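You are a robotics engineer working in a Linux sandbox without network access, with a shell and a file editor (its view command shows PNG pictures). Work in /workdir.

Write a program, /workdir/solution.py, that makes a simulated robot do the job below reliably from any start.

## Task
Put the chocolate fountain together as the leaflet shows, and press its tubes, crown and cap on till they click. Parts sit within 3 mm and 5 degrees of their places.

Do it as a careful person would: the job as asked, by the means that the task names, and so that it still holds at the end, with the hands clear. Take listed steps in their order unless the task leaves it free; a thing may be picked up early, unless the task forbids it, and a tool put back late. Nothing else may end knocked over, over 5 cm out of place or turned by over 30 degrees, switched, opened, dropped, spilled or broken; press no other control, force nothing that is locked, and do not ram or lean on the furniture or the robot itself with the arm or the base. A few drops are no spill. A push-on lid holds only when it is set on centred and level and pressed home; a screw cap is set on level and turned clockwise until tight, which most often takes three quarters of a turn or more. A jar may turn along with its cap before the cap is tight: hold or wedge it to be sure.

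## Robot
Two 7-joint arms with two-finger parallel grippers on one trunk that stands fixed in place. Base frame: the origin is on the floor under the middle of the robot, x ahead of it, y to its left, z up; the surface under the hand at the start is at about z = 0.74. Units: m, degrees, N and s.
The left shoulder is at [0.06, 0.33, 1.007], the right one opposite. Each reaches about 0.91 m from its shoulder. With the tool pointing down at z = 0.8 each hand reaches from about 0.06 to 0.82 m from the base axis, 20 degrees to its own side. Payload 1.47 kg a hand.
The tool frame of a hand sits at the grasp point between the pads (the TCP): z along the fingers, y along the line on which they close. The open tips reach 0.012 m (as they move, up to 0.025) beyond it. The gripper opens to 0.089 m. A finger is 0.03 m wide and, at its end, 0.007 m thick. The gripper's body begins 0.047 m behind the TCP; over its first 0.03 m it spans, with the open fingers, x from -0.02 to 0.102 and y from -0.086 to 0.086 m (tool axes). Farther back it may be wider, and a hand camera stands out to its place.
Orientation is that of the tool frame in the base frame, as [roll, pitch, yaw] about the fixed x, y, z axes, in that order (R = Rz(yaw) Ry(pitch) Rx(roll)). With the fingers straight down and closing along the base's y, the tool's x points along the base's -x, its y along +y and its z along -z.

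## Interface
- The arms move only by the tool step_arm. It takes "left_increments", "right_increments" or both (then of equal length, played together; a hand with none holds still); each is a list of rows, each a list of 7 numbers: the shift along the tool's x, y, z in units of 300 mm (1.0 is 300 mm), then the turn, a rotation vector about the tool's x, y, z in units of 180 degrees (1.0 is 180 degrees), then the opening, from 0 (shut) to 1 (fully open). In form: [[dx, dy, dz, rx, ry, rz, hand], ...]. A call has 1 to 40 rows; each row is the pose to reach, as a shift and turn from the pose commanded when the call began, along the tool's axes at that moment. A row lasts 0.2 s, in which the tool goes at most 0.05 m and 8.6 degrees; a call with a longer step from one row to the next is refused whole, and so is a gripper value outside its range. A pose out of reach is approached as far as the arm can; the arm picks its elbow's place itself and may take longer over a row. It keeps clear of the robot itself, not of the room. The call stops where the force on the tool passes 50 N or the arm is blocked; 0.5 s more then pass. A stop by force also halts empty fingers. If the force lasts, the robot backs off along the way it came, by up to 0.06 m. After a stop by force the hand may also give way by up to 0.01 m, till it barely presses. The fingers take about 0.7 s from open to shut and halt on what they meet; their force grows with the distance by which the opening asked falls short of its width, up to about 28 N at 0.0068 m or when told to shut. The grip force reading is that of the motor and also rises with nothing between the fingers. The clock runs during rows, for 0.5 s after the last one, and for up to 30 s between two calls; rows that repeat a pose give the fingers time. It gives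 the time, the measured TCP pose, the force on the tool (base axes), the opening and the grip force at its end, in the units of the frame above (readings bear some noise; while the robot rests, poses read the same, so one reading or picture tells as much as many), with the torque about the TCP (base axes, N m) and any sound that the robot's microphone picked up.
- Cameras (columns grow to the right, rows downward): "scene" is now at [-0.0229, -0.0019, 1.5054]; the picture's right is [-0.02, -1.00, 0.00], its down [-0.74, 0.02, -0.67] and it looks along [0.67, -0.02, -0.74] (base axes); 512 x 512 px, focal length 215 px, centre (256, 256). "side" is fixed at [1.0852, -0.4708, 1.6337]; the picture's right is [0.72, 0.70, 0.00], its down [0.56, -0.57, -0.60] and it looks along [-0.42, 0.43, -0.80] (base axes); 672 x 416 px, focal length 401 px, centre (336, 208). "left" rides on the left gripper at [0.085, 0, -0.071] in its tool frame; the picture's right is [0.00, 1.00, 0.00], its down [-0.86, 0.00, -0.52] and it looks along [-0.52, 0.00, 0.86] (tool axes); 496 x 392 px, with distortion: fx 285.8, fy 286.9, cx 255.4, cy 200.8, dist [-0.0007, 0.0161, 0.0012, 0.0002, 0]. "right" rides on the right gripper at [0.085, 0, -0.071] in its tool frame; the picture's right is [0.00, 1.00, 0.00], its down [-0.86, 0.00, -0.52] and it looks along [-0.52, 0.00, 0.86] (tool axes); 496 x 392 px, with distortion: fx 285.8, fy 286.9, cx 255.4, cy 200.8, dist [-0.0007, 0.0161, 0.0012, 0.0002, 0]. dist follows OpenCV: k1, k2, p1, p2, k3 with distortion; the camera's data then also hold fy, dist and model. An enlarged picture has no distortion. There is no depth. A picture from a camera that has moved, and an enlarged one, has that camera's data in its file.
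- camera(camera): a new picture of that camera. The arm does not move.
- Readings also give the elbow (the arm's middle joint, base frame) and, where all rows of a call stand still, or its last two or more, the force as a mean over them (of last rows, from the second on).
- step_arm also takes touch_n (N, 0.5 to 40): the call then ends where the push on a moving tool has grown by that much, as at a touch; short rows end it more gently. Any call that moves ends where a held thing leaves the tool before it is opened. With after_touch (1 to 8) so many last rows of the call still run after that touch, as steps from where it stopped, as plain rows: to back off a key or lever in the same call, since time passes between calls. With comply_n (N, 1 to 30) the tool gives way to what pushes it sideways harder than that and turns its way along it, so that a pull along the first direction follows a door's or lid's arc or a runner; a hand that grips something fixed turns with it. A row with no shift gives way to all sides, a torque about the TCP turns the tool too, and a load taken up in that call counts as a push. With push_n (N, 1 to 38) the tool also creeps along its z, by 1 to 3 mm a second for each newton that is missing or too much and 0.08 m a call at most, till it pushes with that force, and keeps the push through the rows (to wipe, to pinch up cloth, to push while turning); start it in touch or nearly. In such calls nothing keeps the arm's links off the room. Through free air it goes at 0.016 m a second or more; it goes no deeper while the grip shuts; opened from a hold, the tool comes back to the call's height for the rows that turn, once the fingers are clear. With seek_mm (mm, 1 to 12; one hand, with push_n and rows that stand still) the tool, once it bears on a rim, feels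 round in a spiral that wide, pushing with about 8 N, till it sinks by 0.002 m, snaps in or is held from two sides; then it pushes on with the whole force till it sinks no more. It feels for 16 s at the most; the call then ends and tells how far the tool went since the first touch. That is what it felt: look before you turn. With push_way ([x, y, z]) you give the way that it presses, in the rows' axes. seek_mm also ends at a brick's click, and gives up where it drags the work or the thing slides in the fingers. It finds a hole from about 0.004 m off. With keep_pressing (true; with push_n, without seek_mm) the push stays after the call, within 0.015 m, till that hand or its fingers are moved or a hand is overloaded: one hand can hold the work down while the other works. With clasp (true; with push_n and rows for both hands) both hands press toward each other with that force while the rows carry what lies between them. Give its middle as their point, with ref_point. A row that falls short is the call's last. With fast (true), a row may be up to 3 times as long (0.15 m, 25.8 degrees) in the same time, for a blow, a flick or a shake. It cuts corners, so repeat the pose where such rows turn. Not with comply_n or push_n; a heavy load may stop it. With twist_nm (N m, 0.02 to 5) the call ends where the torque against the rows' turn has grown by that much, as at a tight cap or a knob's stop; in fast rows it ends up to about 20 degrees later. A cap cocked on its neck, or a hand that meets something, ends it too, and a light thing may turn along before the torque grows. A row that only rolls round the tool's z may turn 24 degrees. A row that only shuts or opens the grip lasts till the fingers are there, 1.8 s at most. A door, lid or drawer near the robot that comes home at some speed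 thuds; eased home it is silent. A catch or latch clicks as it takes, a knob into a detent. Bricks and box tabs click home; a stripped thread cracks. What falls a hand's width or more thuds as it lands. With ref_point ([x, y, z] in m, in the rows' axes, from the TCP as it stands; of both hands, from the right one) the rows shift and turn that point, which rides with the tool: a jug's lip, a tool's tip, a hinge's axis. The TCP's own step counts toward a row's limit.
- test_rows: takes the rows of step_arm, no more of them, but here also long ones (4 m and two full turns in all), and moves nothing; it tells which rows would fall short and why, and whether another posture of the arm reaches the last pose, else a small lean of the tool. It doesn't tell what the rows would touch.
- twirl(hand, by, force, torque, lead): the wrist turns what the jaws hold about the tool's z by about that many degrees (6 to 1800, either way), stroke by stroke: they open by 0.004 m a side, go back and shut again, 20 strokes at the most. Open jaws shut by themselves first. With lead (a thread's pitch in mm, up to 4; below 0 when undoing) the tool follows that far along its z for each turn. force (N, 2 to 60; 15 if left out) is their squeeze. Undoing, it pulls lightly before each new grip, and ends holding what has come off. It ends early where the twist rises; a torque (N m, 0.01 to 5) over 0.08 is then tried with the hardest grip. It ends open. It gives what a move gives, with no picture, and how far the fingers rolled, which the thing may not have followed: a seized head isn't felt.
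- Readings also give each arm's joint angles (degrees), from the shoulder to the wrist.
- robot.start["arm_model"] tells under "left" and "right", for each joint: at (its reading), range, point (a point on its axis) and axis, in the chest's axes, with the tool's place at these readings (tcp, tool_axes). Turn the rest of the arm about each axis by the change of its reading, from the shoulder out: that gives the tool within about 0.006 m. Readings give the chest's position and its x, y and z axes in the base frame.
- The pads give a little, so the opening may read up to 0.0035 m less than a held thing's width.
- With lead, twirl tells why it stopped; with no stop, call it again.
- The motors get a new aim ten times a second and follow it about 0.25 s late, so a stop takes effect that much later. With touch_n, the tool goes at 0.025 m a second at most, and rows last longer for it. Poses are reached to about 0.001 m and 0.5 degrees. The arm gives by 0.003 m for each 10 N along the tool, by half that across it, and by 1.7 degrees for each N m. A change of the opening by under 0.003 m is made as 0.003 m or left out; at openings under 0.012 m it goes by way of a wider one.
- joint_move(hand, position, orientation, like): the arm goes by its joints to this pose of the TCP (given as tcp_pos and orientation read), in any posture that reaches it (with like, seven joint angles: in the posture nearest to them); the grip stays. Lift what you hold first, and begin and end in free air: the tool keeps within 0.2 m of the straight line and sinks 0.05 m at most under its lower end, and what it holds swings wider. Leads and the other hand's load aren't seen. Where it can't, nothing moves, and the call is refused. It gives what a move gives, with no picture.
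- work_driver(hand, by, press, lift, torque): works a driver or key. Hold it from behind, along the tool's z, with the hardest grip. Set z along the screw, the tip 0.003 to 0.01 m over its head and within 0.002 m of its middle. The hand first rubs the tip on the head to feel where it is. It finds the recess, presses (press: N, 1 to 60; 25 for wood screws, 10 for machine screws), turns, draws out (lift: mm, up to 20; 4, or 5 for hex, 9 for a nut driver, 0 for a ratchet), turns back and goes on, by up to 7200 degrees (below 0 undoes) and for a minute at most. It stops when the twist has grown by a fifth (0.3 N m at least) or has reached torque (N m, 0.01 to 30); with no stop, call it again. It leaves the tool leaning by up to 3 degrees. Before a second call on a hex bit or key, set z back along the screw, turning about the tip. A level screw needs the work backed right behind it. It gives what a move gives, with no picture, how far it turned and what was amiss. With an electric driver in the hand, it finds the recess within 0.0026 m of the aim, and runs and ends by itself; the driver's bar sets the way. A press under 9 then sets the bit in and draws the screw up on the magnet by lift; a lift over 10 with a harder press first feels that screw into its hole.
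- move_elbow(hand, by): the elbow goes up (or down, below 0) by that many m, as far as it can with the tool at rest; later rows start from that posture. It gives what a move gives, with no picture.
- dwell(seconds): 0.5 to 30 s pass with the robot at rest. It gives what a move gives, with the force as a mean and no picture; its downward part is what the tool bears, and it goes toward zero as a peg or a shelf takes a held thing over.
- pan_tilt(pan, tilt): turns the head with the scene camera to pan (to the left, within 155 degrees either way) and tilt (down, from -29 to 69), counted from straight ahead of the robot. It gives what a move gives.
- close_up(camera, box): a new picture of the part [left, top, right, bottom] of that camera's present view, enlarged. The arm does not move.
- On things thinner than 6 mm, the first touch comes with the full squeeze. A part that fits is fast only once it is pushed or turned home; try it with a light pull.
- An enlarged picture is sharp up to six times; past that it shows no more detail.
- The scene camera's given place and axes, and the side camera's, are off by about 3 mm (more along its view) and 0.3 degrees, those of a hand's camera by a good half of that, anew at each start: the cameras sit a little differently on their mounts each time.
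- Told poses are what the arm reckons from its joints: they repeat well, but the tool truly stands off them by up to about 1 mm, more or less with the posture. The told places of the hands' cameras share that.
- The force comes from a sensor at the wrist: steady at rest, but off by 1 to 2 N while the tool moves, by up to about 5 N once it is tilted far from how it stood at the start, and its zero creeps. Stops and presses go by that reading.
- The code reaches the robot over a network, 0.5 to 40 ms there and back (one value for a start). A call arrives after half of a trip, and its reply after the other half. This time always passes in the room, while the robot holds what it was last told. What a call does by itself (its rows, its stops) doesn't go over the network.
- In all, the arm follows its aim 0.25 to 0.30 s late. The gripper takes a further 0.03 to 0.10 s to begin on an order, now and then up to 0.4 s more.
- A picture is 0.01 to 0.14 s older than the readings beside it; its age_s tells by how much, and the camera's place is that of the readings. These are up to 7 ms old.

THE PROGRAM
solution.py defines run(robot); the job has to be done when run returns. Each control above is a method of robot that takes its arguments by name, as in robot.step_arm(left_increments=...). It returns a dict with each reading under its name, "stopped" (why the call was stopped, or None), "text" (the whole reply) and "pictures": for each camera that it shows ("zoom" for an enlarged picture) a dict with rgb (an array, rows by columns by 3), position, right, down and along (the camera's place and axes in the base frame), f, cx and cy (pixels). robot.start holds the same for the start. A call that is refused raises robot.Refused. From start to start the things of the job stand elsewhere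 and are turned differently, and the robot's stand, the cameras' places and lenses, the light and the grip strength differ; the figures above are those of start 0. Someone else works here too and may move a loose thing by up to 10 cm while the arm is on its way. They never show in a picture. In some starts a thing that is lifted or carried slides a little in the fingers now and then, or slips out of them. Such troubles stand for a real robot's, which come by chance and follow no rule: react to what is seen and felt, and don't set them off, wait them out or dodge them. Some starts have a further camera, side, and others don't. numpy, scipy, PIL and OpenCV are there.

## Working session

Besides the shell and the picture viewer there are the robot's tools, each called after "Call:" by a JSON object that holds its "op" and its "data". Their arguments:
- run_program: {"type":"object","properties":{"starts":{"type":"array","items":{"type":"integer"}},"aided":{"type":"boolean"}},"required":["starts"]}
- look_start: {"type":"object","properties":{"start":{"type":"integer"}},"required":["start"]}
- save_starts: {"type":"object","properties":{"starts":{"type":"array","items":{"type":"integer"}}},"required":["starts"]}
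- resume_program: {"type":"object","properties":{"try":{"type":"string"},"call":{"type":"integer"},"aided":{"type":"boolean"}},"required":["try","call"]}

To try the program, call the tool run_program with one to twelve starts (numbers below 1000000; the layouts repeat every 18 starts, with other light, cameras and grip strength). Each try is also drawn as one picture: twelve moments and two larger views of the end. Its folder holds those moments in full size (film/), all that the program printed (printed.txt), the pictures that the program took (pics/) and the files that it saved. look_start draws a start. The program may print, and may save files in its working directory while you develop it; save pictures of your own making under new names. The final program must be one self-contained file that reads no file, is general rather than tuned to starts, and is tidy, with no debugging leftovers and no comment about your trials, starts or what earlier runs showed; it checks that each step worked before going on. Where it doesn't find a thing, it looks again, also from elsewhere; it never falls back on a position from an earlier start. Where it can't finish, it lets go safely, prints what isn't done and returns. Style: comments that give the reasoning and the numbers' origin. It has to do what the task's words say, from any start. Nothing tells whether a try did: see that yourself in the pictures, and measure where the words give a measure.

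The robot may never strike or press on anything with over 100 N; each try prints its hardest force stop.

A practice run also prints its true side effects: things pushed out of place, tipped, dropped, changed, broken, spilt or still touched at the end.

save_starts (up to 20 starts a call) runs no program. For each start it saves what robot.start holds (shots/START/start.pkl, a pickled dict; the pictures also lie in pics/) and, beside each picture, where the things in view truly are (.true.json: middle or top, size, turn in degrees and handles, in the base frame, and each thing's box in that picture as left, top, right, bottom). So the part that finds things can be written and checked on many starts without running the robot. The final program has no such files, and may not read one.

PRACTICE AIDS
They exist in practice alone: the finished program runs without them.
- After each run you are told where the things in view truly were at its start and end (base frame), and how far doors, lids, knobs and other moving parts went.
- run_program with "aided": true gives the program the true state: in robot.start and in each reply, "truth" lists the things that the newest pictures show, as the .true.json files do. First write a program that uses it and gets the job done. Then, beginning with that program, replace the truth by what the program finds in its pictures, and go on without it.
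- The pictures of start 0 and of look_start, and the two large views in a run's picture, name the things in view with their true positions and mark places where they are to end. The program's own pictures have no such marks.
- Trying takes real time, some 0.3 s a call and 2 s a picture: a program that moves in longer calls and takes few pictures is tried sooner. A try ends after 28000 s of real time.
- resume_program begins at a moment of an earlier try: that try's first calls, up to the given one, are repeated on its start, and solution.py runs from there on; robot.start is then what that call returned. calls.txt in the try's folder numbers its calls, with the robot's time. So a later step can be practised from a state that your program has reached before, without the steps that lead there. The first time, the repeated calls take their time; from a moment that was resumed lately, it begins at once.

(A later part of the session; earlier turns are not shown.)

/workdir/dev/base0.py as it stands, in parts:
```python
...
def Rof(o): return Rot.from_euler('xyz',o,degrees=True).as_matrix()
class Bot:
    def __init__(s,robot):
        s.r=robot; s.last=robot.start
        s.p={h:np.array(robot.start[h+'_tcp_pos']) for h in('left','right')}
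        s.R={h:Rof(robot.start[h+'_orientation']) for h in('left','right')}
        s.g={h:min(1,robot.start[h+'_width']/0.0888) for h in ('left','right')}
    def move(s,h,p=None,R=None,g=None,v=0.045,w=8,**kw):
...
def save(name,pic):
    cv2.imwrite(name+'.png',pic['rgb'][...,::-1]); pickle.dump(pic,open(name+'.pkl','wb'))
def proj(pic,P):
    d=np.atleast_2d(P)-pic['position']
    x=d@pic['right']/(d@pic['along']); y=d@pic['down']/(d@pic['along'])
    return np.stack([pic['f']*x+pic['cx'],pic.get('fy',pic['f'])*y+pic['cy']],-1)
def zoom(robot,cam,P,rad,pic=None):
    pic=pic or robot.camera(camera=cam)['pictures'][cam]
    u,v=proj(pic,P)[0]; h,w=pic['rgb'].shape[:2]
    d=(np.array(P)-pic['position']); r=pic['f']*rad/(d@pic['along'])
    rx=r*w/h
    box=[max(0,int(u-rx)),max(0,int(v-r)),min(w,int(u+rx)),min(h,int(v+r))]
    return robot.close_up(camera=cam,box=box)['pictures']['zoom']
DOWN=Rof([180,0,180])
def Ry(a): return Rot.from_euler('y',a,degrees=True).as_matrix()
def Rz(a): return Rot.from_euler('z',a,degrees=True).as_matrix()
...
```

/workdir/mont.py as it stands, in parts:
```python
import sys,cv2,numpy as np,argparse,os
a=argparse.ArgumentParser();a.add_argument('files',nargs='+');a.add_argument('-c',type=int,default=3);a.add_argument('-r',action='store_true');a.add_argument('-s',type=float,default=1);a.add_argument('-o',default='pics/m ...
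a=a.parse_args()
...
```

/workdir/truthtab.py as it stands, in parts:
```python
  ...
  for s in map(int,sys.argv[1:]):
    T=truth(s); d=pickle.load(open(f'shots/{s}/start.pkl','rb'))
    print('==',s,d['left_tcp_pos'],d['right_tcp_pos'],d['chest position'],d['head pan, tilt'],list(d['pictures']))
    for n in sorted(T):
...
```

```bash
cd /workdir && mkdir -p src && cat > src/00_head.py <<'E'
import itertools

import cv2
import numpy as np
from scipy.spatial.transform import Rotation

UP = np.array([0.0, 0.0, 1.0])
HANDS = ("left", "right")


# ---------------------------------------------------------------------------------------------
# Small geometry
# ---------------------------------------------------------------------------------------------

def unit(v):
    return v / np.maximum(np.linalg.norm(v, axis=-1, keepdims=True), 1e-12)


def norm(v):
    return np.linalg.norm(v, axis=-1)


def turn(axis, degrees):
    """Rotation matrix about an axis; an array of angles gives an array of matrices."""
    return Rotation.from_rotvec(np.multiply.outer(np.radians(degrees), unit(np.array(axis, float)))).as_matrix()


def turn_by(vector):
    return Rotation.from_rotvec(vector).as_matrix()


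def turn_vector(matrix):
    return Rotation.from_matrix(matrix).as_rotvec()


def angle(a, b):
    return float(np.degrees(np.arctan2(norm(np.cross(a, b)), a @ b)))


def across(a):
    """Two unit vectors square to a and to each other."""
    u = unit(np.cross(UP if abs(a[2]) < 0.9 else [0.0, 1.0, 0.0], a))
    return u, np.cross(a, u)


def turn_onto(a, b):
    """The least rotation that takes direction a to direction b."""
    axis = np.cross(a, b)
    return turn(axis if norm(axis) > 1e-9 else across(a)[0], angle(a, b))


def heading(degrees):
    return np.stack([np.cos(np.radians(degrees)), np.sin(np.radians(degrees)), 0.0 * degrees], -1)
E
cat > src/20_kin.py <<'E'


# ---------------------------------------------------------------------------------------------
# Arm kinematics
# ---------------------------------------------------------------------------------------------

# Modified Denavit-Hartenberg rows (twist in degrees, length, offset) from the shoulder to the TCP.
# They are the distances between the joint axes that robot.start["arm_model"] lists.
LINKS = ((0, 0, 0), (-90, 0, 0), (90, 0, 0.293), (90, 0.0525, 0), (90, 0.0775, 0.3425), (90, 0, 0),
         (-90, 0.076, 0.247))


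def link_turn(index, q):
    """Rotation from one link to the next, for an array of joint angles in radians."""
    c, s, zero = np.cos(q), np.sin(q), np.zeros_like(q)
    about_z = np.stack([c, -s, zero, s, c, zero, zero, zero, zero + 1], -1).reshape(q.shape + (3, 3))
    return turn([1, 0, 0], LINKS[index][0]) @ about_z


class Kinematics:
    """Forward and closed-form inverse kinematics of one arm; angles are in degrees, as read."""

    def __init__(self, start, hand):
        model = start["arm_model"][hand]
        self.shoulder = np.array(start["chest position"]) + model["point"][0]
        self.low, self.high = np.array(model["range"]).T
        # The left arm reads its four roll joints mirrored, as its first axis shows.
        mirror = np.sign(model["axis"][0][2])
        self.sign = np.array([mirror, 1, mirror, 1, mirror, 1, mirror])

    def frames(self, q):
        """Origins (n, 7, 3) and axes (n, 7, 3, 3) of the links; the last one is the tool."""
        q = np.radians(np.atleast_2d(q)) * self.sign
        p, R = np.tile(self.shoulder, (len(q), 1)), np.tile(np.eye(3), (len(q), 1, 1))
        origins, axes = [], []
        for i, (_, length, offset) in enumerate(LINKS):
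            p = p + length * R[:, :, 0]
            R = R @ link_turn(i, q[:, i])
            p = p + offset * R[:, :, 2]
            origins.append(p)
            axes.append(R)
        return np.stack(origins, 1), np.stack(axes, 1)

    def postures(self, p, R, rolls):
        """All postures for tool poses p (n, 3), R (n, 3, 3) with the last joint at rolls (n, m).

        The last joint fixes the wrist point, whose distance from the shoulder fixes the elbow.
        The forearm then has two places and the shoulder two ways to give each of them.
        The result is (n, 4 m, 7), NaN where there is no posture within the joints' ranges.
        """
        q7 = np.radians(rolls) * self.sign[6]
        R6 = R[:, None] @ np.swapaxes(link_turn(6, q7), -1, -2)
        wrist = (p - LINKS[6][2] * R[:, :, 2])[:, None] - LINKS[6][1] * R6[..., 0] - self.shoulder
        (_, _, d3), (_, a4, _), (_, a5, d5) = LINKS[2:5]
        upper, fore = np.hypot(d3, a4), np.hypot(d5, a5)
        found = []
        with np.errstate(invalid="ignore"):
            inner = np.arccos((upper ** 2 + fore ** 2 - norm(wrist) ** 2) / (2 * upper * fore))
            q4 = inner - np.arctan2(a4, d3) - np.arctan2(a5, d5)
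            # The line from shoulder to wrist: its parts along and across the forearm.
            along = d5 + a4 * np.sin(q4) - d3 * np.cos(q4)
            aside = a5 + a4 * np.cos(q4) + d3 * np.sin(q4)
            w = np.einsum("nmij,nmi->nmj", R6, wrist)
            spread = np.arccos(along / np.hypot(w[..., 0], w[..., 1]))
            for q6 in np.arctan2(w[..., 0], w[..., 1]) + np.stack([spread, -spread]):
                q5 = np.arctan2(w[..., 2] / aside, (w[..., 0] * np.cos(q6) - w[..., 1] * np.sin(q6)) / aside)
                R3 = R6 @ np.swapaxes(link_turn(3, q4) @ link_turn(4, q5) @ link_turn(5, q6), -1, -2)
                for s in (1, -1):
                    q1 = np.arctan2(s * R3[..., 1, 2], s * R3[..., 0, 2])
                    q2 = s * np.arccos(np.clip(R3[..., 2, 2], -1, 1))
                    q3 = np.arctan2(s * R3[..., 2, 1], -s * R3[..., 2, 0])
                    found.append(np.stack([q1, q2, q3, q4, q5, q6, q7], -1))
            q = (np.degrees(np.concatenate(found, 1)) * self.sign + 180) % 360 - 180
            q[~((q >= self.low) & (q <= self.high)).all(-1)] = np.nan
        return q
E
cat > t_kin.py <<'E'
exec(open('src/00_head.py').read());exec(open('src/20_kin.py').read())
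import pickle,time
np.set_printoptions(precision=4,suppress=True,linewidth=160)
for s in (0,31):
  d=pickle.load(open(f'shots/{s}/start.pkl','rb'))
  for h in HANDS:
    k=Kinematics(d,h); q=np.array(d['arm_model'][h]['at'])
    P,R=k.frames(q); print(P[0,-1],d[h+'_tcp_pos'],R[0,-1].ravel(),P[0,3],d[h+'_elbow'])
    print(q,k.postures(P[:,-1],R[:,-1],q[None,6:]))
t=time.time();x=k.postures(np.repeat(P[:,-1],1000,0),np.repeat(R[:,-1],1000,0),np.tile(np.arange(-170,171,10.),(1000,1)));print(time.time()-t)
E
python3 t_kin.py
```

```text
[0.5106 0.1761 1.4467] [0.4404, 0.1417, 1.0521] [-0.7607  0.0229  0.6487 -0.2714  0.8966 -0.3499 -0.5896 -0.4423 -0.6758] [0.0824 0.3744 1.3005] [0.0832, 0.3748, 1.2999]
[  72.88  -14.65  -41.24  114.11   -9.82   77.22 -145.22] [[[      nan       nan       nan       nan       nan       nan       nan]
  [-164.6915  -57.644     3.5467  114.11   -170.18    141.2206 -145.22  ]
  [-107.12     14.65    138.76    114.11     -9.82     77.22   -145.22  ]
  [  72.88    -14.65    -41.24    114.11     -9.82     77.22   -145.22  ]]]
[ 0.5102 -0.3238  1.5029] [0.4268, -0.1798, 1.0414] [-0.6462  0.0788  0.7591  0.511   0.7835  0.3537 -0.5669  0.6164 -0.5465] [ 0.0846 -0.4353  1.2844] [0.085, -0.4349, 1.284]
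[  81.77  -26.67  -48.75  120.39  -20.18   78.65 -139.63] [[[  -6.4782   51.6001 -167.9499  120.39   -159.82    134.6566 -139.63  ]
  [ 173.5218  -51.6001   12.0501  120.39   -159.82    134.6566 -139.63  ]
  [ -98.23     26.67    131.25    120.39    -20.18     78.65   -139.63  ]
  [  81.77    -26.67    -48.75    120.39    -20.18     78.65   -139.63  ]]]
[0.3489 0.6518 1.3726] [0.3295, 0.6261, 1.1234] [-0.9302 -0.0821  0.3578  0.0681  0.9192  0.3879 -0.3607  0.3852 -0.8494] [0.0435 0.3177 1.3038] [0.0441, 0.318, 1.3039]
[-44.32 -14.1   -2.85 105.95  -0.71  88.18 132.97] [[[   nan    nan    nan    nan    nan    nan    nan]
  [   nan    nan    nan    nan    nan    nan    nan]
  [   nan    nan    nan    nan    nan    nan    nan]
  [-44.32 -14.1   -2.85 105.95  -0.71  88.18 132.97]]]
[ 0.408  -0.0965  1.4772] [0.3796, -0.0948, 1.0815] [-0.7906 -0.13    0.5984  0.2019  0.8673  0.455  -0.5782  0.4805 -0.6594] [ 0.0458 -0.3594  1.3028] [0.0461, -0.3602, 1.3033]
[  48.18  -16.08  -10.05  114.41   -2.81   81.46 -141.1 ] [[[    nan     nan     nan     nan     nan     nan     nan]
  [    nan     nan     nan     nan     nan     nan     nan]
  [-131.82   16.08  169.95  114.41   -2.81   81.46 -141.1 ]
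  [  48.18  -16.08  -10.05  114.41   -2.81   81.46 -141.1 ]]]
0.08525633811950684
```

```bash
cd /workdir && python3 - <<'E'
s=open('src/20_kin.py').read()
s=s.replace("""        # The left arm reads its four roll joints mirrored, as its first axis shows.
""","""        # The left arm reads its roll joints mirrored, and both read the elbow as a bend.
""").replace("self.sign = np.array([mirror, 1, mirror, 1, mirror, 1, mirror])","self.sign = np.array([mirror, 1, mirror, -1, mirror, 1, mirror])\n        self.zero = np.array([0, 0, 0, 180, 0, 0, 0])")
s=s.replace("q = np.radians(np.atleast_2d(q)) * self.sign","q = np.radians(np.atleast_2d(q) - self.zero) * self.sign")
s=s.replace("* self.sign + 180) % 360","* self.sign + self.zero + 180) % 360")
open('src/20_kin.py','w').write(s)
E
python3 t_kin.py | grep -v "^ "
```

```text
[0.4405 0.1418 1.052 ] [0.4404, 0.1417, 1.0521] [-1.     -0.0001 -0.0006 -0.0001  1.     -0.0001  0.0006 -0.0001 -1.    ] [0.0824 0.3744 1.3005] [0.0832, 0.3748, 1.2999]
[  72.88  -14.65  -41.24  114.11   -9.82   77.22 -145.22] [[[    nan     nan     nan     nan     nan     nan     nan]
[ 0.4267 -0.1798  1.0413] [0.4268, -0.1798, 1.0414] [-1.      0.      0.0005  0.      1.     -0.0006 -0.0005 -0.0006 -1.    ] [ 0.0846 -0.4353  1.2844] [0.085, -0.4349, 1.284]
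[  81.77  -26.67  -48.75  120.39  -20.18   78.65 -139.63] [[[    nan     nan     nan     nan     nan     nan     nan]
[0.3293 0.6264 1.1231] [0.3295, 0.6261, 1.1234] [-1.     -0.0005 -0.0008 -0.0005  1.     -0.0004  0.0008 -0.0004 -1.    ] [0.0435 0.3177 1.3038] [0.0441, 0.318, 1.3039]
[-44.32 -14.1   -2.85 105.95  -0.71  88.18 132.97] [[[   nan    nan    nan    nan    nan    nan    nan]
[ 0.3797 -0.0946  1.0813] [0.3796, -0.0948, 1.0815] [-1.     -0.0006 -0.0001 -0.0006  1.     -0.0003  0.0001 -0.0003 -1.    ] [ 0.0458 -0.3594  1.3028] [0.0461, -0.3602, 1.3033]
[  48.18  -16.08  -10.05  114.41   -2.81   81.46 -141.1 ] [[[    nan     nan     nan     nan     nan     nan     nan]
0.08481025695800781
```

```bash
cd /workdir && cat >> dev/base0.py <<'E'
ROLLS=np.arange(-170,171,5.)
def near(k,p,R,q0):
    Q=k.postures(np.array(p)[None],R[None],ROLLS[None])[0]; Q=Q[~np.isnan(Q[:,0])]
    if not len(Q): return None
    m=np.minimum(Q-k.low,k.high-Q).min(1); P,_=k.frames(Q)
    c=np.linalg.norm(Q-q0,axis=1)+10*np.maximum(0,12-m)+2000*np.maximum(0,1.05-P[:,3,2])
    return Q[np.argmin(c)]
def jm(b,h,p,R):
    k=Kinematics(b.r.start,h); q=near(k,p,R,np.array(b.last[h+'_joint angles']))
    if q is None: print('no ik',h,p); return None
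    try: r=b.r.joint_move(hand=h,position=[float(x) for x in p],orientation=Rot.from_matrix(R).as_euler('xyz',degrees=True).tolist(),like=q.tolist())
    except b.r.Refused as e: print('refused',e); return None
    print('jm',h,np.round(q,1),r[h+'_joint angles'],np.round(r[h+'_tcp_pos']-np.array(p),4),r['time'],r['stopped'])
    b.last=r; b.p[h]=np.array(p,float); b.R[h]=R
    return r
CAM=np.array([0.085,0,-0.071]); AL=np.array([-0.518,0,0.855])
E
cat src/00_head.py src/20_kin.py dev/base0.py > solution.py; cat >> solution.py <<'E'
def run(robot):
    b=Bot(robot)
    t=time.time()
    R=Rz(90)@DOWN@Ry(-75)
    C=np.array([0.42,-0.25,1.16])
    r=jm(b,'right',C-R@CAM,R); print(r['text'])
    P=np.array([0.42,0.2,1.08])
    for yaw in (0,-90,90):
        jm(b,'left',P,Rz(yaw)@DOWN)
        for g in (1,0.55,0.1):
            if yaw==90 and g!=1: continue
            r=b.move('left',g=g);r=b.move('left')
            for tag,dz,rad in (('a',0.12,0.17),('b',0.03,0.07)):
                pic=zoom(robot,'right',P+[0,0,dz],rad); pic['tp']=np.array(r['left_tcp_pos']); pic['tR']=Rof(r['left_orientation']); pic['w']=r['left_width']
                save(f'g{yaw}_{g}{tag}',pic)
    print('real',time.time()-t)
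    jm(b,'right',[0.3,-0.5,1.1],DOWN)
    R=Rz(-20)@DOWN@Ry(-45)
    k=Kinematics(robot.start,'left'); P=np.array([0.5,0.2,1.15])
    Q=k.postures(P[None],R[None],np.arange(-170,171,20.)[None])[0]; Q=Q[~np.isnan(Q[:,0])]
    print(Q.round(0))
    Q=Q[k.frames(Q)[0][:,3,2]>1.1]
    for q in Q[::3]:
        try: r=robot.joint_move(hand='left',position=P.tolist(),orientation=Rot.from_matrix(R).as_euler('xyz',degrees=True).tolist(),like=q.tolist())
        except robot.Refused as e: print('refused',q,e); continue
        b.p['left']=P;b.R['left']=R
        print('Q',q.round(1),r['left_joint angles'],r['time'])
        for dz,v in ((0,0.02),(-0.002,0.02),(-0.02,0.002),(-0.1,0.02)):
            r=b.move('left',P+[0,0,dz],v=v); print('  ',dz,r['left_joint angles'],r['left_tcp_pos'],r['left_ft_force'],r['time'])
E
```

```text
(no output)
```

Call:
{"op": "run_program", "data": {"starts": [0]}}

```text
start 0: the program ran to its end; ended at 106 s after 82 calls; force stops 0; side effects: none; picture: runs/006_start0/film.png
truly, at the start (base frame, m): fountain base middle [0.497, 0.004, 0.802], turned 86.0 degrees; fountain basin middle [0.547, 0.324, 0.758], turned 26.0 degrees; auger middle [0.776, -0.171, 0.873], turned -127.0 degrees; large tier middle [0.606, -0.182, 0.759], turned -95.0 degrees; medium tier middle [0.449, -0.391, 0.757], turned 136.0 degrees; small tier middle [0.675, -0.34, 0.756], turned -98.0 degrees; long tower tube middle [0.781, 0.412, 0.768], turned 42.0 degrees; medium tower tube middle [0.676, 0.068, 0.766], turned 179.0 degrees; short tower tube middle [0.728, 0.183, 0.762], turned 151.0 degrees; crown middle [0.779, -0.407, 0.756], turned -84.0 degrees; auger cap middle [0.459, -0.106, 0.749], turned 175.0 degrees
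truly, at the end (base frame, m): fountain base middle [0.497, 0.004, 0.802], turned 86.0 degrees; fountain basin middle [0.547, 0.324, 0.758], turned 26.0 degrees; auger middle [0.776, -0.171, 0.873], turned -127.0 degrees; large tier middle [0.606, -0.182, 0.759], turned -95.0 degrees; medium tier middle [0.449, -0.391, 0.757], turned 136.0 degrees; small tier middle [0.675, -0.34, 0.756], turned -98.0 degrees; long tower tube middle [0.781, 0.412, 0.768], turned 42.0 degrees; medium tower tube middle [0.676, 0.068, 0.766], turned 179.0 degrees; short tower tube middle [0.728, 0.183, 0.762], turned 151.0 degrees; crown middle [0.779, -0.407, 0.756], turned -84.0 degrees; auger cap middle [0.459, -0.106, 0.749], turned 175.0 degrees
4, -15.9, 37.4, 103.8, -149.1, -48.2, -30.9] [0.4997, 0.2, 1.1501] [-2.3, -0.6, -0.4] 56.5
   -0.002 [-38.3, -16.0, 37.2, 104.2, -148.9, -47.9, -31.2] [0.4999, 0.1999, 1.1481] [-2.3, -0.7, -0.3] 57.2
   -0.02 [-36.9, -16.5, 36.1, 108.0, -147.4, -45.2, -33.3] [0.4997, 0.1995, 1.1301] [-2.3, -0.7, -0.3] 59.8
   -0.1 [-29.8, -15.8, 30.3, 122.9, -140.0, -32.4, -44.5] [0.5002, 0.2003, 1.0498] [-2.1, -0.9, -0.1] 61.3
Q [ 90.4 -24.7 -49.7 104.8 140.7 -51.   30. ] [89.4, -24.2, -49.4, 104.5, 141.9, -50.6, 29.2] 67.5
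   0 [89.4, -24.2, -49.4, 104.5, 141.8, -50.6, 29.1] [0.5002, 0.2001, 1.1504] [-2.6, -0.7, -0.3] 68.3
   -0.002 [89.2, -24.2, -49.3, 105.0, 141.7, -50.3, 29.3] [0.5, 0.2001, 1.148] [-2.5, -0.6, -0.3] 69.0
   -0.02 [87.3, -24.4, -48.4, 108.7, 140.7, -47.4, 30.9] [0.5005, 0.2, 1.1301] [-2.4, -0.8, -0.2] 71.5
   -0.1 [79.1, -22.6, -45.0, 123.4, 136.3, -33.6, 38.6] [0.5003, 0.1999, 1.0498] [-2.4, -0.6, -0.5] 73.1
Q [-113.5   45.8  141.6  134.8  -47.3   43.4 -150. ] [-109.4, 48.0, 139.7, 134.1, -51.1, 46.4, -147.6] 78.3
   0 [-109.4, 48.0, 139.7, 134.2, -51.2, 46.3, -147.5] [0.4997, 0.2001, 1.15] [-2.2, -0.7, -0.1] 79.0
   -0.002 [-109.5, 48.0, 139.5, 134.5, -51.5, 46.0, -147.3] [0.5, 0.2002, 1.1476] [-2.3, -0.8, -0.1] 79.8
   -0.02 [-109.9, 48.2, 138.1, 137.0, -53.5, 43.7, -145.9] [0.4998, 0.1999, 1.1299] [-2.3, -0.5, -0.3] 82.3
   -0.1 [-113.8, 43.9, 131.6, 146.6, -63.0, 29.9, -139.4] [0.4997, 0.2005, 1.0492] [-2.2, -0.9, -0.4] 83.8
Q [  38.9  -36.2  -19.5  137.5  -18.9   32.7 -170. ] [39.7, -36.4, -20.2, 137.6, -19.8, 32.7, -169.3] 88.0
   0 [39.6, -36.4, -20.1, 137.6, -19.9, 32.7, -169.2] [0.5, 0.2003, 1.1495] [-2.5, -1.1, -0.7] 88.7
   -0.002 [41.0, -36.6, -21.3, 137.8, -21.5, 32.7, -168.1] [0.5002, 0.2002, 1.1475] [-2.3, -0.9, -0.2] 89.4
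   -0.02 [46.4, -37.8, -26.6, 139.9, -29.0, 31.3, -162.7] [0.5002, 0.2003, 1.1296] [-2.2, -1.1, -0.1] 91.9
   -0.1 [42.5, -33.2, -28.8, 150.2, -34.5, 16.5, -159.1] [0.4997, 0.2005, 1.0504] [-2.5, -0.6, -0.3] 93.5
Q [-15.3 -37.6  24.7 136.1  36.1  37.7 150. ] [-16.3, -38.1, 25.5, 136.2, 37.5, 37.9, 148.9] 100.2
   0 [-16.3, -38.0, 25.5, 136.2, 37.5, 37.9, 148.9] [0.4994, 0.1998, 1.1497] [-2.3, -0.8, -0.3] 100.9
   -0.002 [-16.3, -38.0, 25.5, 136.4, 37.5, 37.7, 148.8] [0.4994, 0.1999, 1.1484] [-2.0, -0.6, 0.0] 101.7
   -0.02 [-15.4, -37.7, 26.0, 139.1, 39.0, 34.8, 147.5] [0.4997, 0.2001, 1.13] [-2.8, -0.8, 0.0] 104.2
   -0.1 [-10.1, -32.7, 27.8, 148.8, 47.1, 20.2, 140.6] [0.4997, 0.1997, 1.0498] [-2.2, -1.0, 0.0] 105.7
```

```bash
cd /workdir; head -c 5500 runs/006_start0/printed.txt; cat > t_grid.py <<'E'
exec(open('dev/base0.py').read())
import sys
D='runs/006_start0/'
def grid(name,ax,step):
    pic=pickle.load(open(D+name+'.pkl','rb'))
    im=(255*(pic['rgb'][...,::-1]/255.)**0.6).astype(np.uint8); im=cv2.resize(im,None,fx=2,fy=2,interpolation=cv2.INTER_CUBIC)[::-1,::-1].copy()
    H,W=im.shape[:2]
    def P(a,z):
        v=np.zeros(3);v[ax]=a/1000;v[2]=z/1000
        u=proj(pic,pic['tp']+pic['tR']@v)[0]*2; return (int(W-u[0]),int(H-u[1]))
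    o=im.copy()
    for a in range(-160,161,step):
        cv2.line(o,P(a,-320),P(a,40),(0,255,0) if a else (0,0,255),1)
    for z in range(-320,41,step):
        cv2.line(o,P(-160,z),P(160,z),(0,255,0) if z else (0,0,255),1)
    im=cv2.addWeighted(im,.65,o,.35,0)
    for a in range(-160,161,step): cv2.putText(im,str(a),P(a,32),0,.4,(255,0,0))
    for z in range(-320,41,step): cv2.putText(im,str(z),P(-step*7,z),0,.4,(255,0,0))
    return im
cv2.imwrite('pics/m.png',np.vstack([np.hstack([grid('g0_1a',0,20),grid('g0_0.55b',0,10)]),np.hstack([grid('g-90_1a',1,20),grid('g-90_0.55b',1,10)])]))
cv2.imwrite('pics/m2.png',np.vstack([np.hstack([grid('g90_1a',1,20),grid('g0_0.1b',0,10)]),np.hstack([grid('g-90_1b',1,10),grid('g-90_0.1b',1,10)])]))
E
python3 t_grid.py
```

```text
jm right [ 106.   -27.3  -95.8   96.8 -130.7  -74.3  -95. ] [106.0, -28.2, -94.8, 96.5, -131.9, -73.7, -93.9] [ 0.0001  0.     -0.0002] 3.7 None
time: 3.7
left_tcp_pos: [0.4406, 0.1417, 1.052]
left_orientation: [-180.0, 0.0, 180.0]
left_ft_force: [0.4, 0.0, 0.2]
left_ft_torque: [0.01, 0.04, 0.0]
left_width: 0.0888
left_grasp_force: 0.1
left_joint angles: [72.9, -14.6, -41.2, 114.1, -9.8, 77.2, -145.2]
left_elbow: [0.083, 0.3739, 1.3001]
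right_tcp_pos: [0.4201, -0.1594, 1.2235]
right_orientation: [179.5, 74.8, -90.5]
right_ft_force: [2.0, -0.9, 1.2]
right_ft_torque: [-0.13, 0.06, 0.28]
right_width: 0.0888
right_grasp_force: 0.0
right_joint angles: [106.0, -28.2, -94.8, 96.5, -131.9, -73.7, -93.9]
right_elbow: [0.1489, -0.4528, 1.263]
chest position: [-0.0, 0.0, 1.007]
chest axes: [[1.0, -0.0001, -0.0001], [0.0001, 1.0, -0.0001], [0.0001, 0.0001, 1.0]]
head pan, tilt: [-1.4, 47.6]
jm left [  69.8  -25.6  -39.4  116.6  -16.    84.  -145. ] [68.5, -25.4, -38.5, 116.8, -15.5, 83.8, -145.5] [-0.0007  0.0006 -0.0002] 4.8 None
jm left [ 103.9   60.5 -126.2  112.5   47.1  106.6   65. ] [103.6, 60.9, -126.3, 112.4, 47.3, 106.9, 64.7] [-0.0002  0.0001  0.0001] 15.1 None
jm left [ 139.8   29.8 -134.2  116.2   20.9   85.9  -90. ] [141.1, 29.4, -135.1, 116.5, 20.5, 85.4, -89.5] [-0.0003  0.0006 -0.0006] 24.8 None
real 22.907140493392944
jm right [  66.    17.5 -118.8  102.4 -164.7  -86.4  -55. ] [62.6, 19.4, -117.6, 102.7, -162.9, -86.9, -57.4] [ 0.     -0.0003 -0.0004] 28.6 None
[[  -9.  114.  171.  135. -133.  147. -150.]
 [ 110.   29. -128.  107. -125.  -59.  -50.]
 [ 142.   16. -143.  104. -150.  -48.  -30.]
 [-118.   15.  144.  102.  164.  -45.   10.]
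 [ -90.   25.  130.  105.  141.  -51.   30.]
 [ -64.   44.  127.  109.  112.  -69.   50.]
 [  67.  103. -153.  132.  111.  129.  130.]
 [  38.  114. -169.  136.  144.  151.  150.]
 [ 171. -114.   -9.  135. -133.  147. -150.]
 [ -70.  -29.   52.  107. -125.  -59.  -50.]
 [ -38.  -16.   37.  104. -150.  -48.  -30.]
 [  13.  -11.   -0.  102. -173.  -45.  -10.]
 [  62.  -15.  -36.  102.  164.  -45.   10.]
 [  90.  -25.  -50.  105.  141.  -51.   30.]
 [ 116.  -44.  -53.  109.  112.  -69.   50.]
 [-113. -103.   27.  132.  111.  129.  130.]
 [-142. -114.   11.  136.  144.  151.  150.]
 [-157. -116.    4.  138.  172.  157.  170.]
 [-141.   36.  160.  138.  -19.   33. -170.]
 [-114.   46.  142.  135.  -47.   43. -150.]
 [ 126.   57. -136.  132.   69.   63.  130.]
 [ 165.   38. -155.  136.   36.   38.  150.]
 [  39.  -36.  -20.  138.  -19.   33. -170.]
 [  66.  -46.  -38.  135.  -47.   43. -150.]
 [ -54.  -57.   44.  132.   69.   63.  130.]
 [ -15.  -38.   25.  136.   36.   38.  150.]
 [  13.  -34.    2.  138.    8.   31.  170.]]
Q [ 109.9   29.2 -127.8  107.2 -124.5  -59.1  -50. ] [111.9, 28.1, -128.5, 107.1, -126.1, -57.9, -48.8] 32.5
   0 [111.8, 28.1, -128.4, 107.1, -126.1, -57.9, -48.7] [0.5001, 0.1999, 1.1505] [-2.1, -0.7, -0.1] 33.2
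   -0.002 [112.0, 28.2, -128.5, 107.6, -125.9, -57.6, -49.0] [0.4998, 0.2001, 1.1481] [-2.3, -0.9, 0.0] 33.9
   -0.02 [113.5, 28.5, -129.1, 111.6, -124.4, -55.1, -51.6] [0.5, 0.2003, 1.1296] [-2.2, -0.7, -0.3] 36.4
   -0.1 [120.5, 26.3, -130.3, 126.9, -117.2, -42.4, -63.7] [0.5002, 0.1997, 1.0496] [-2.6, -0.6, -0.3] 38.0
Q [-89.6  24.7 130.3 104.8 140.7 -51.   30. ] [-85.5, 26.7, 128.8, 105.0, 137.0, -52.8, 32.8] 44.1
   0 [-85.4, 26.8, 128.8, 105.0, 137.0, -52.9, 32.8] [0.5001, 0.2002, 1.1501] [-2.0, -0.4, -0.1] 44.8
   -0.002 [-85.6, 26.8, 128.9, 105.4, 136.8, -52.6, 33.0] [0.4999, 0.2001, 1.148] [-2.2, -0.5, -0.3] 45.5
   -0.02 [-87.2, 27.2, 129.6, 109.2, 135.5, -49.9, 35.0] [0.5002, 0.1999, 1.1306] [-2.2, -0.3, 0.0] 48.1
   -0.1 [-95.5, 25.1, 132.1, 124.2, 130.7, -36.0, 43.3] [0.4997, 0.2002, 1.0498] [-2.5, -1.0, -0.5] 49.6
Q [ -37.8  -15.7   37.1  103.6 -149.9  -48.1  -30. ] [-38.4, -15.9, 37.3, 103.8, -149.1, -48.3, -31.0] 55.8
   0 [-38.4, -15.9, 37.4, 103.8, -149.1, -48.2, -30.9] [0.4997, 0.2, 1.1501] [-2.3, -0.6, -0.4] 56.5
   -0.002 [-38.3, -16.0, 37.2, 104.2, -148.9, -47.9, -31.2] [0.4999, 0.1999, 1.1481] [-2.3, -0.7, -0.3] 57.2
   -0.02 [-36.9, -16.5, 36.1, 108.0, -147.4, -45.2, -33.3] [0.4997, 0.1995, 1.1301] [-2.3, -0.7, -0.3] 59.8
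   -0.1 [-29.8, -15.8, 30.3, 122.9, -140.0, -32.4, -44.5] [0.5002, 0.2003, 1.0498] [-2.1, -0.9, -0.1] 61.3
Q [ 90.4 -24.7 -49.7 104.8 140.7 -51.   30. ] [89.4, -24.2, -49.4, 104.5, 141.9, -50.6, 29.2] 67.5
   0 [89.4, -24.2, -49.4, 104.5, 141.8, -50.6, 29.1] [0.5002, 0.2001, 1.1504] [-2.6, -0.7, -0.3] 68.3
   -0.002 [89.2, -24.2, -49.3, 105.0, 141.7, -50.3, 29.3] [0.5, 0.2001, 1.148] [-2.5, -0.6, -0.3] 69.0
   -0.02 [87.3, -24.4, -48.4, 108.7, 140.7, -47.4, 30.9] [0.5005, 0.2, 1.1301] [-2.4, -0.8, -0.2] 71.5
   -0.1 [79.1, -22.6, -45.0, 123.4, 136.3, -33.6, 38.6] [0.5003, 0.1999, 1.0498] [-2.4, -0.6, -0.5] 73.1
Q [-113.5   45.8  141.6  134.8  -47.3   43.4 -150. ] [-109.4, 48.0, 139.7, 134.1, -51.1, 46.4, -147.6] 78.3
   0 [-109.4, 48.0, 139.7, 134.2, -51.2, 46.3, -147.5] [0.4997, 0.2001, 1.15] [-2.2, -0.7, -0.1] 79.0
   -0.002 [-109.5, 48.0, 139.5, 134.5, -51.5, 46.0, -147.3] [0.5, 0.2002, 1.1476] [-2.3, -0.8, -0.1] 79.8
   -0.02 [-109.9, 48.2, 138.1, 137.0, -53.5, 43.7, -145.9] [0.4998, 0.1999, 1.1299] [-2.3, -0.5, -0.3] 82.3
   -0.1 [-113.8, 43.9, 131.6, 146.6, -63.0, 29.9, -139.4] [0.4997, 0.2005, 1.0492] [-2.2, -0.9, -0.4] 83.8
Q [  38.9  -36.2  -19.5  137.5  -18.9   32.7 -170. ] [39.7, -36.4, -20.2, 137.6, -19.8, 32.7, -169.3] 88.0
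   0 [39.6, -36.4, -20.1, 137.6, -19.9, 32.7, -169.2] [0
```

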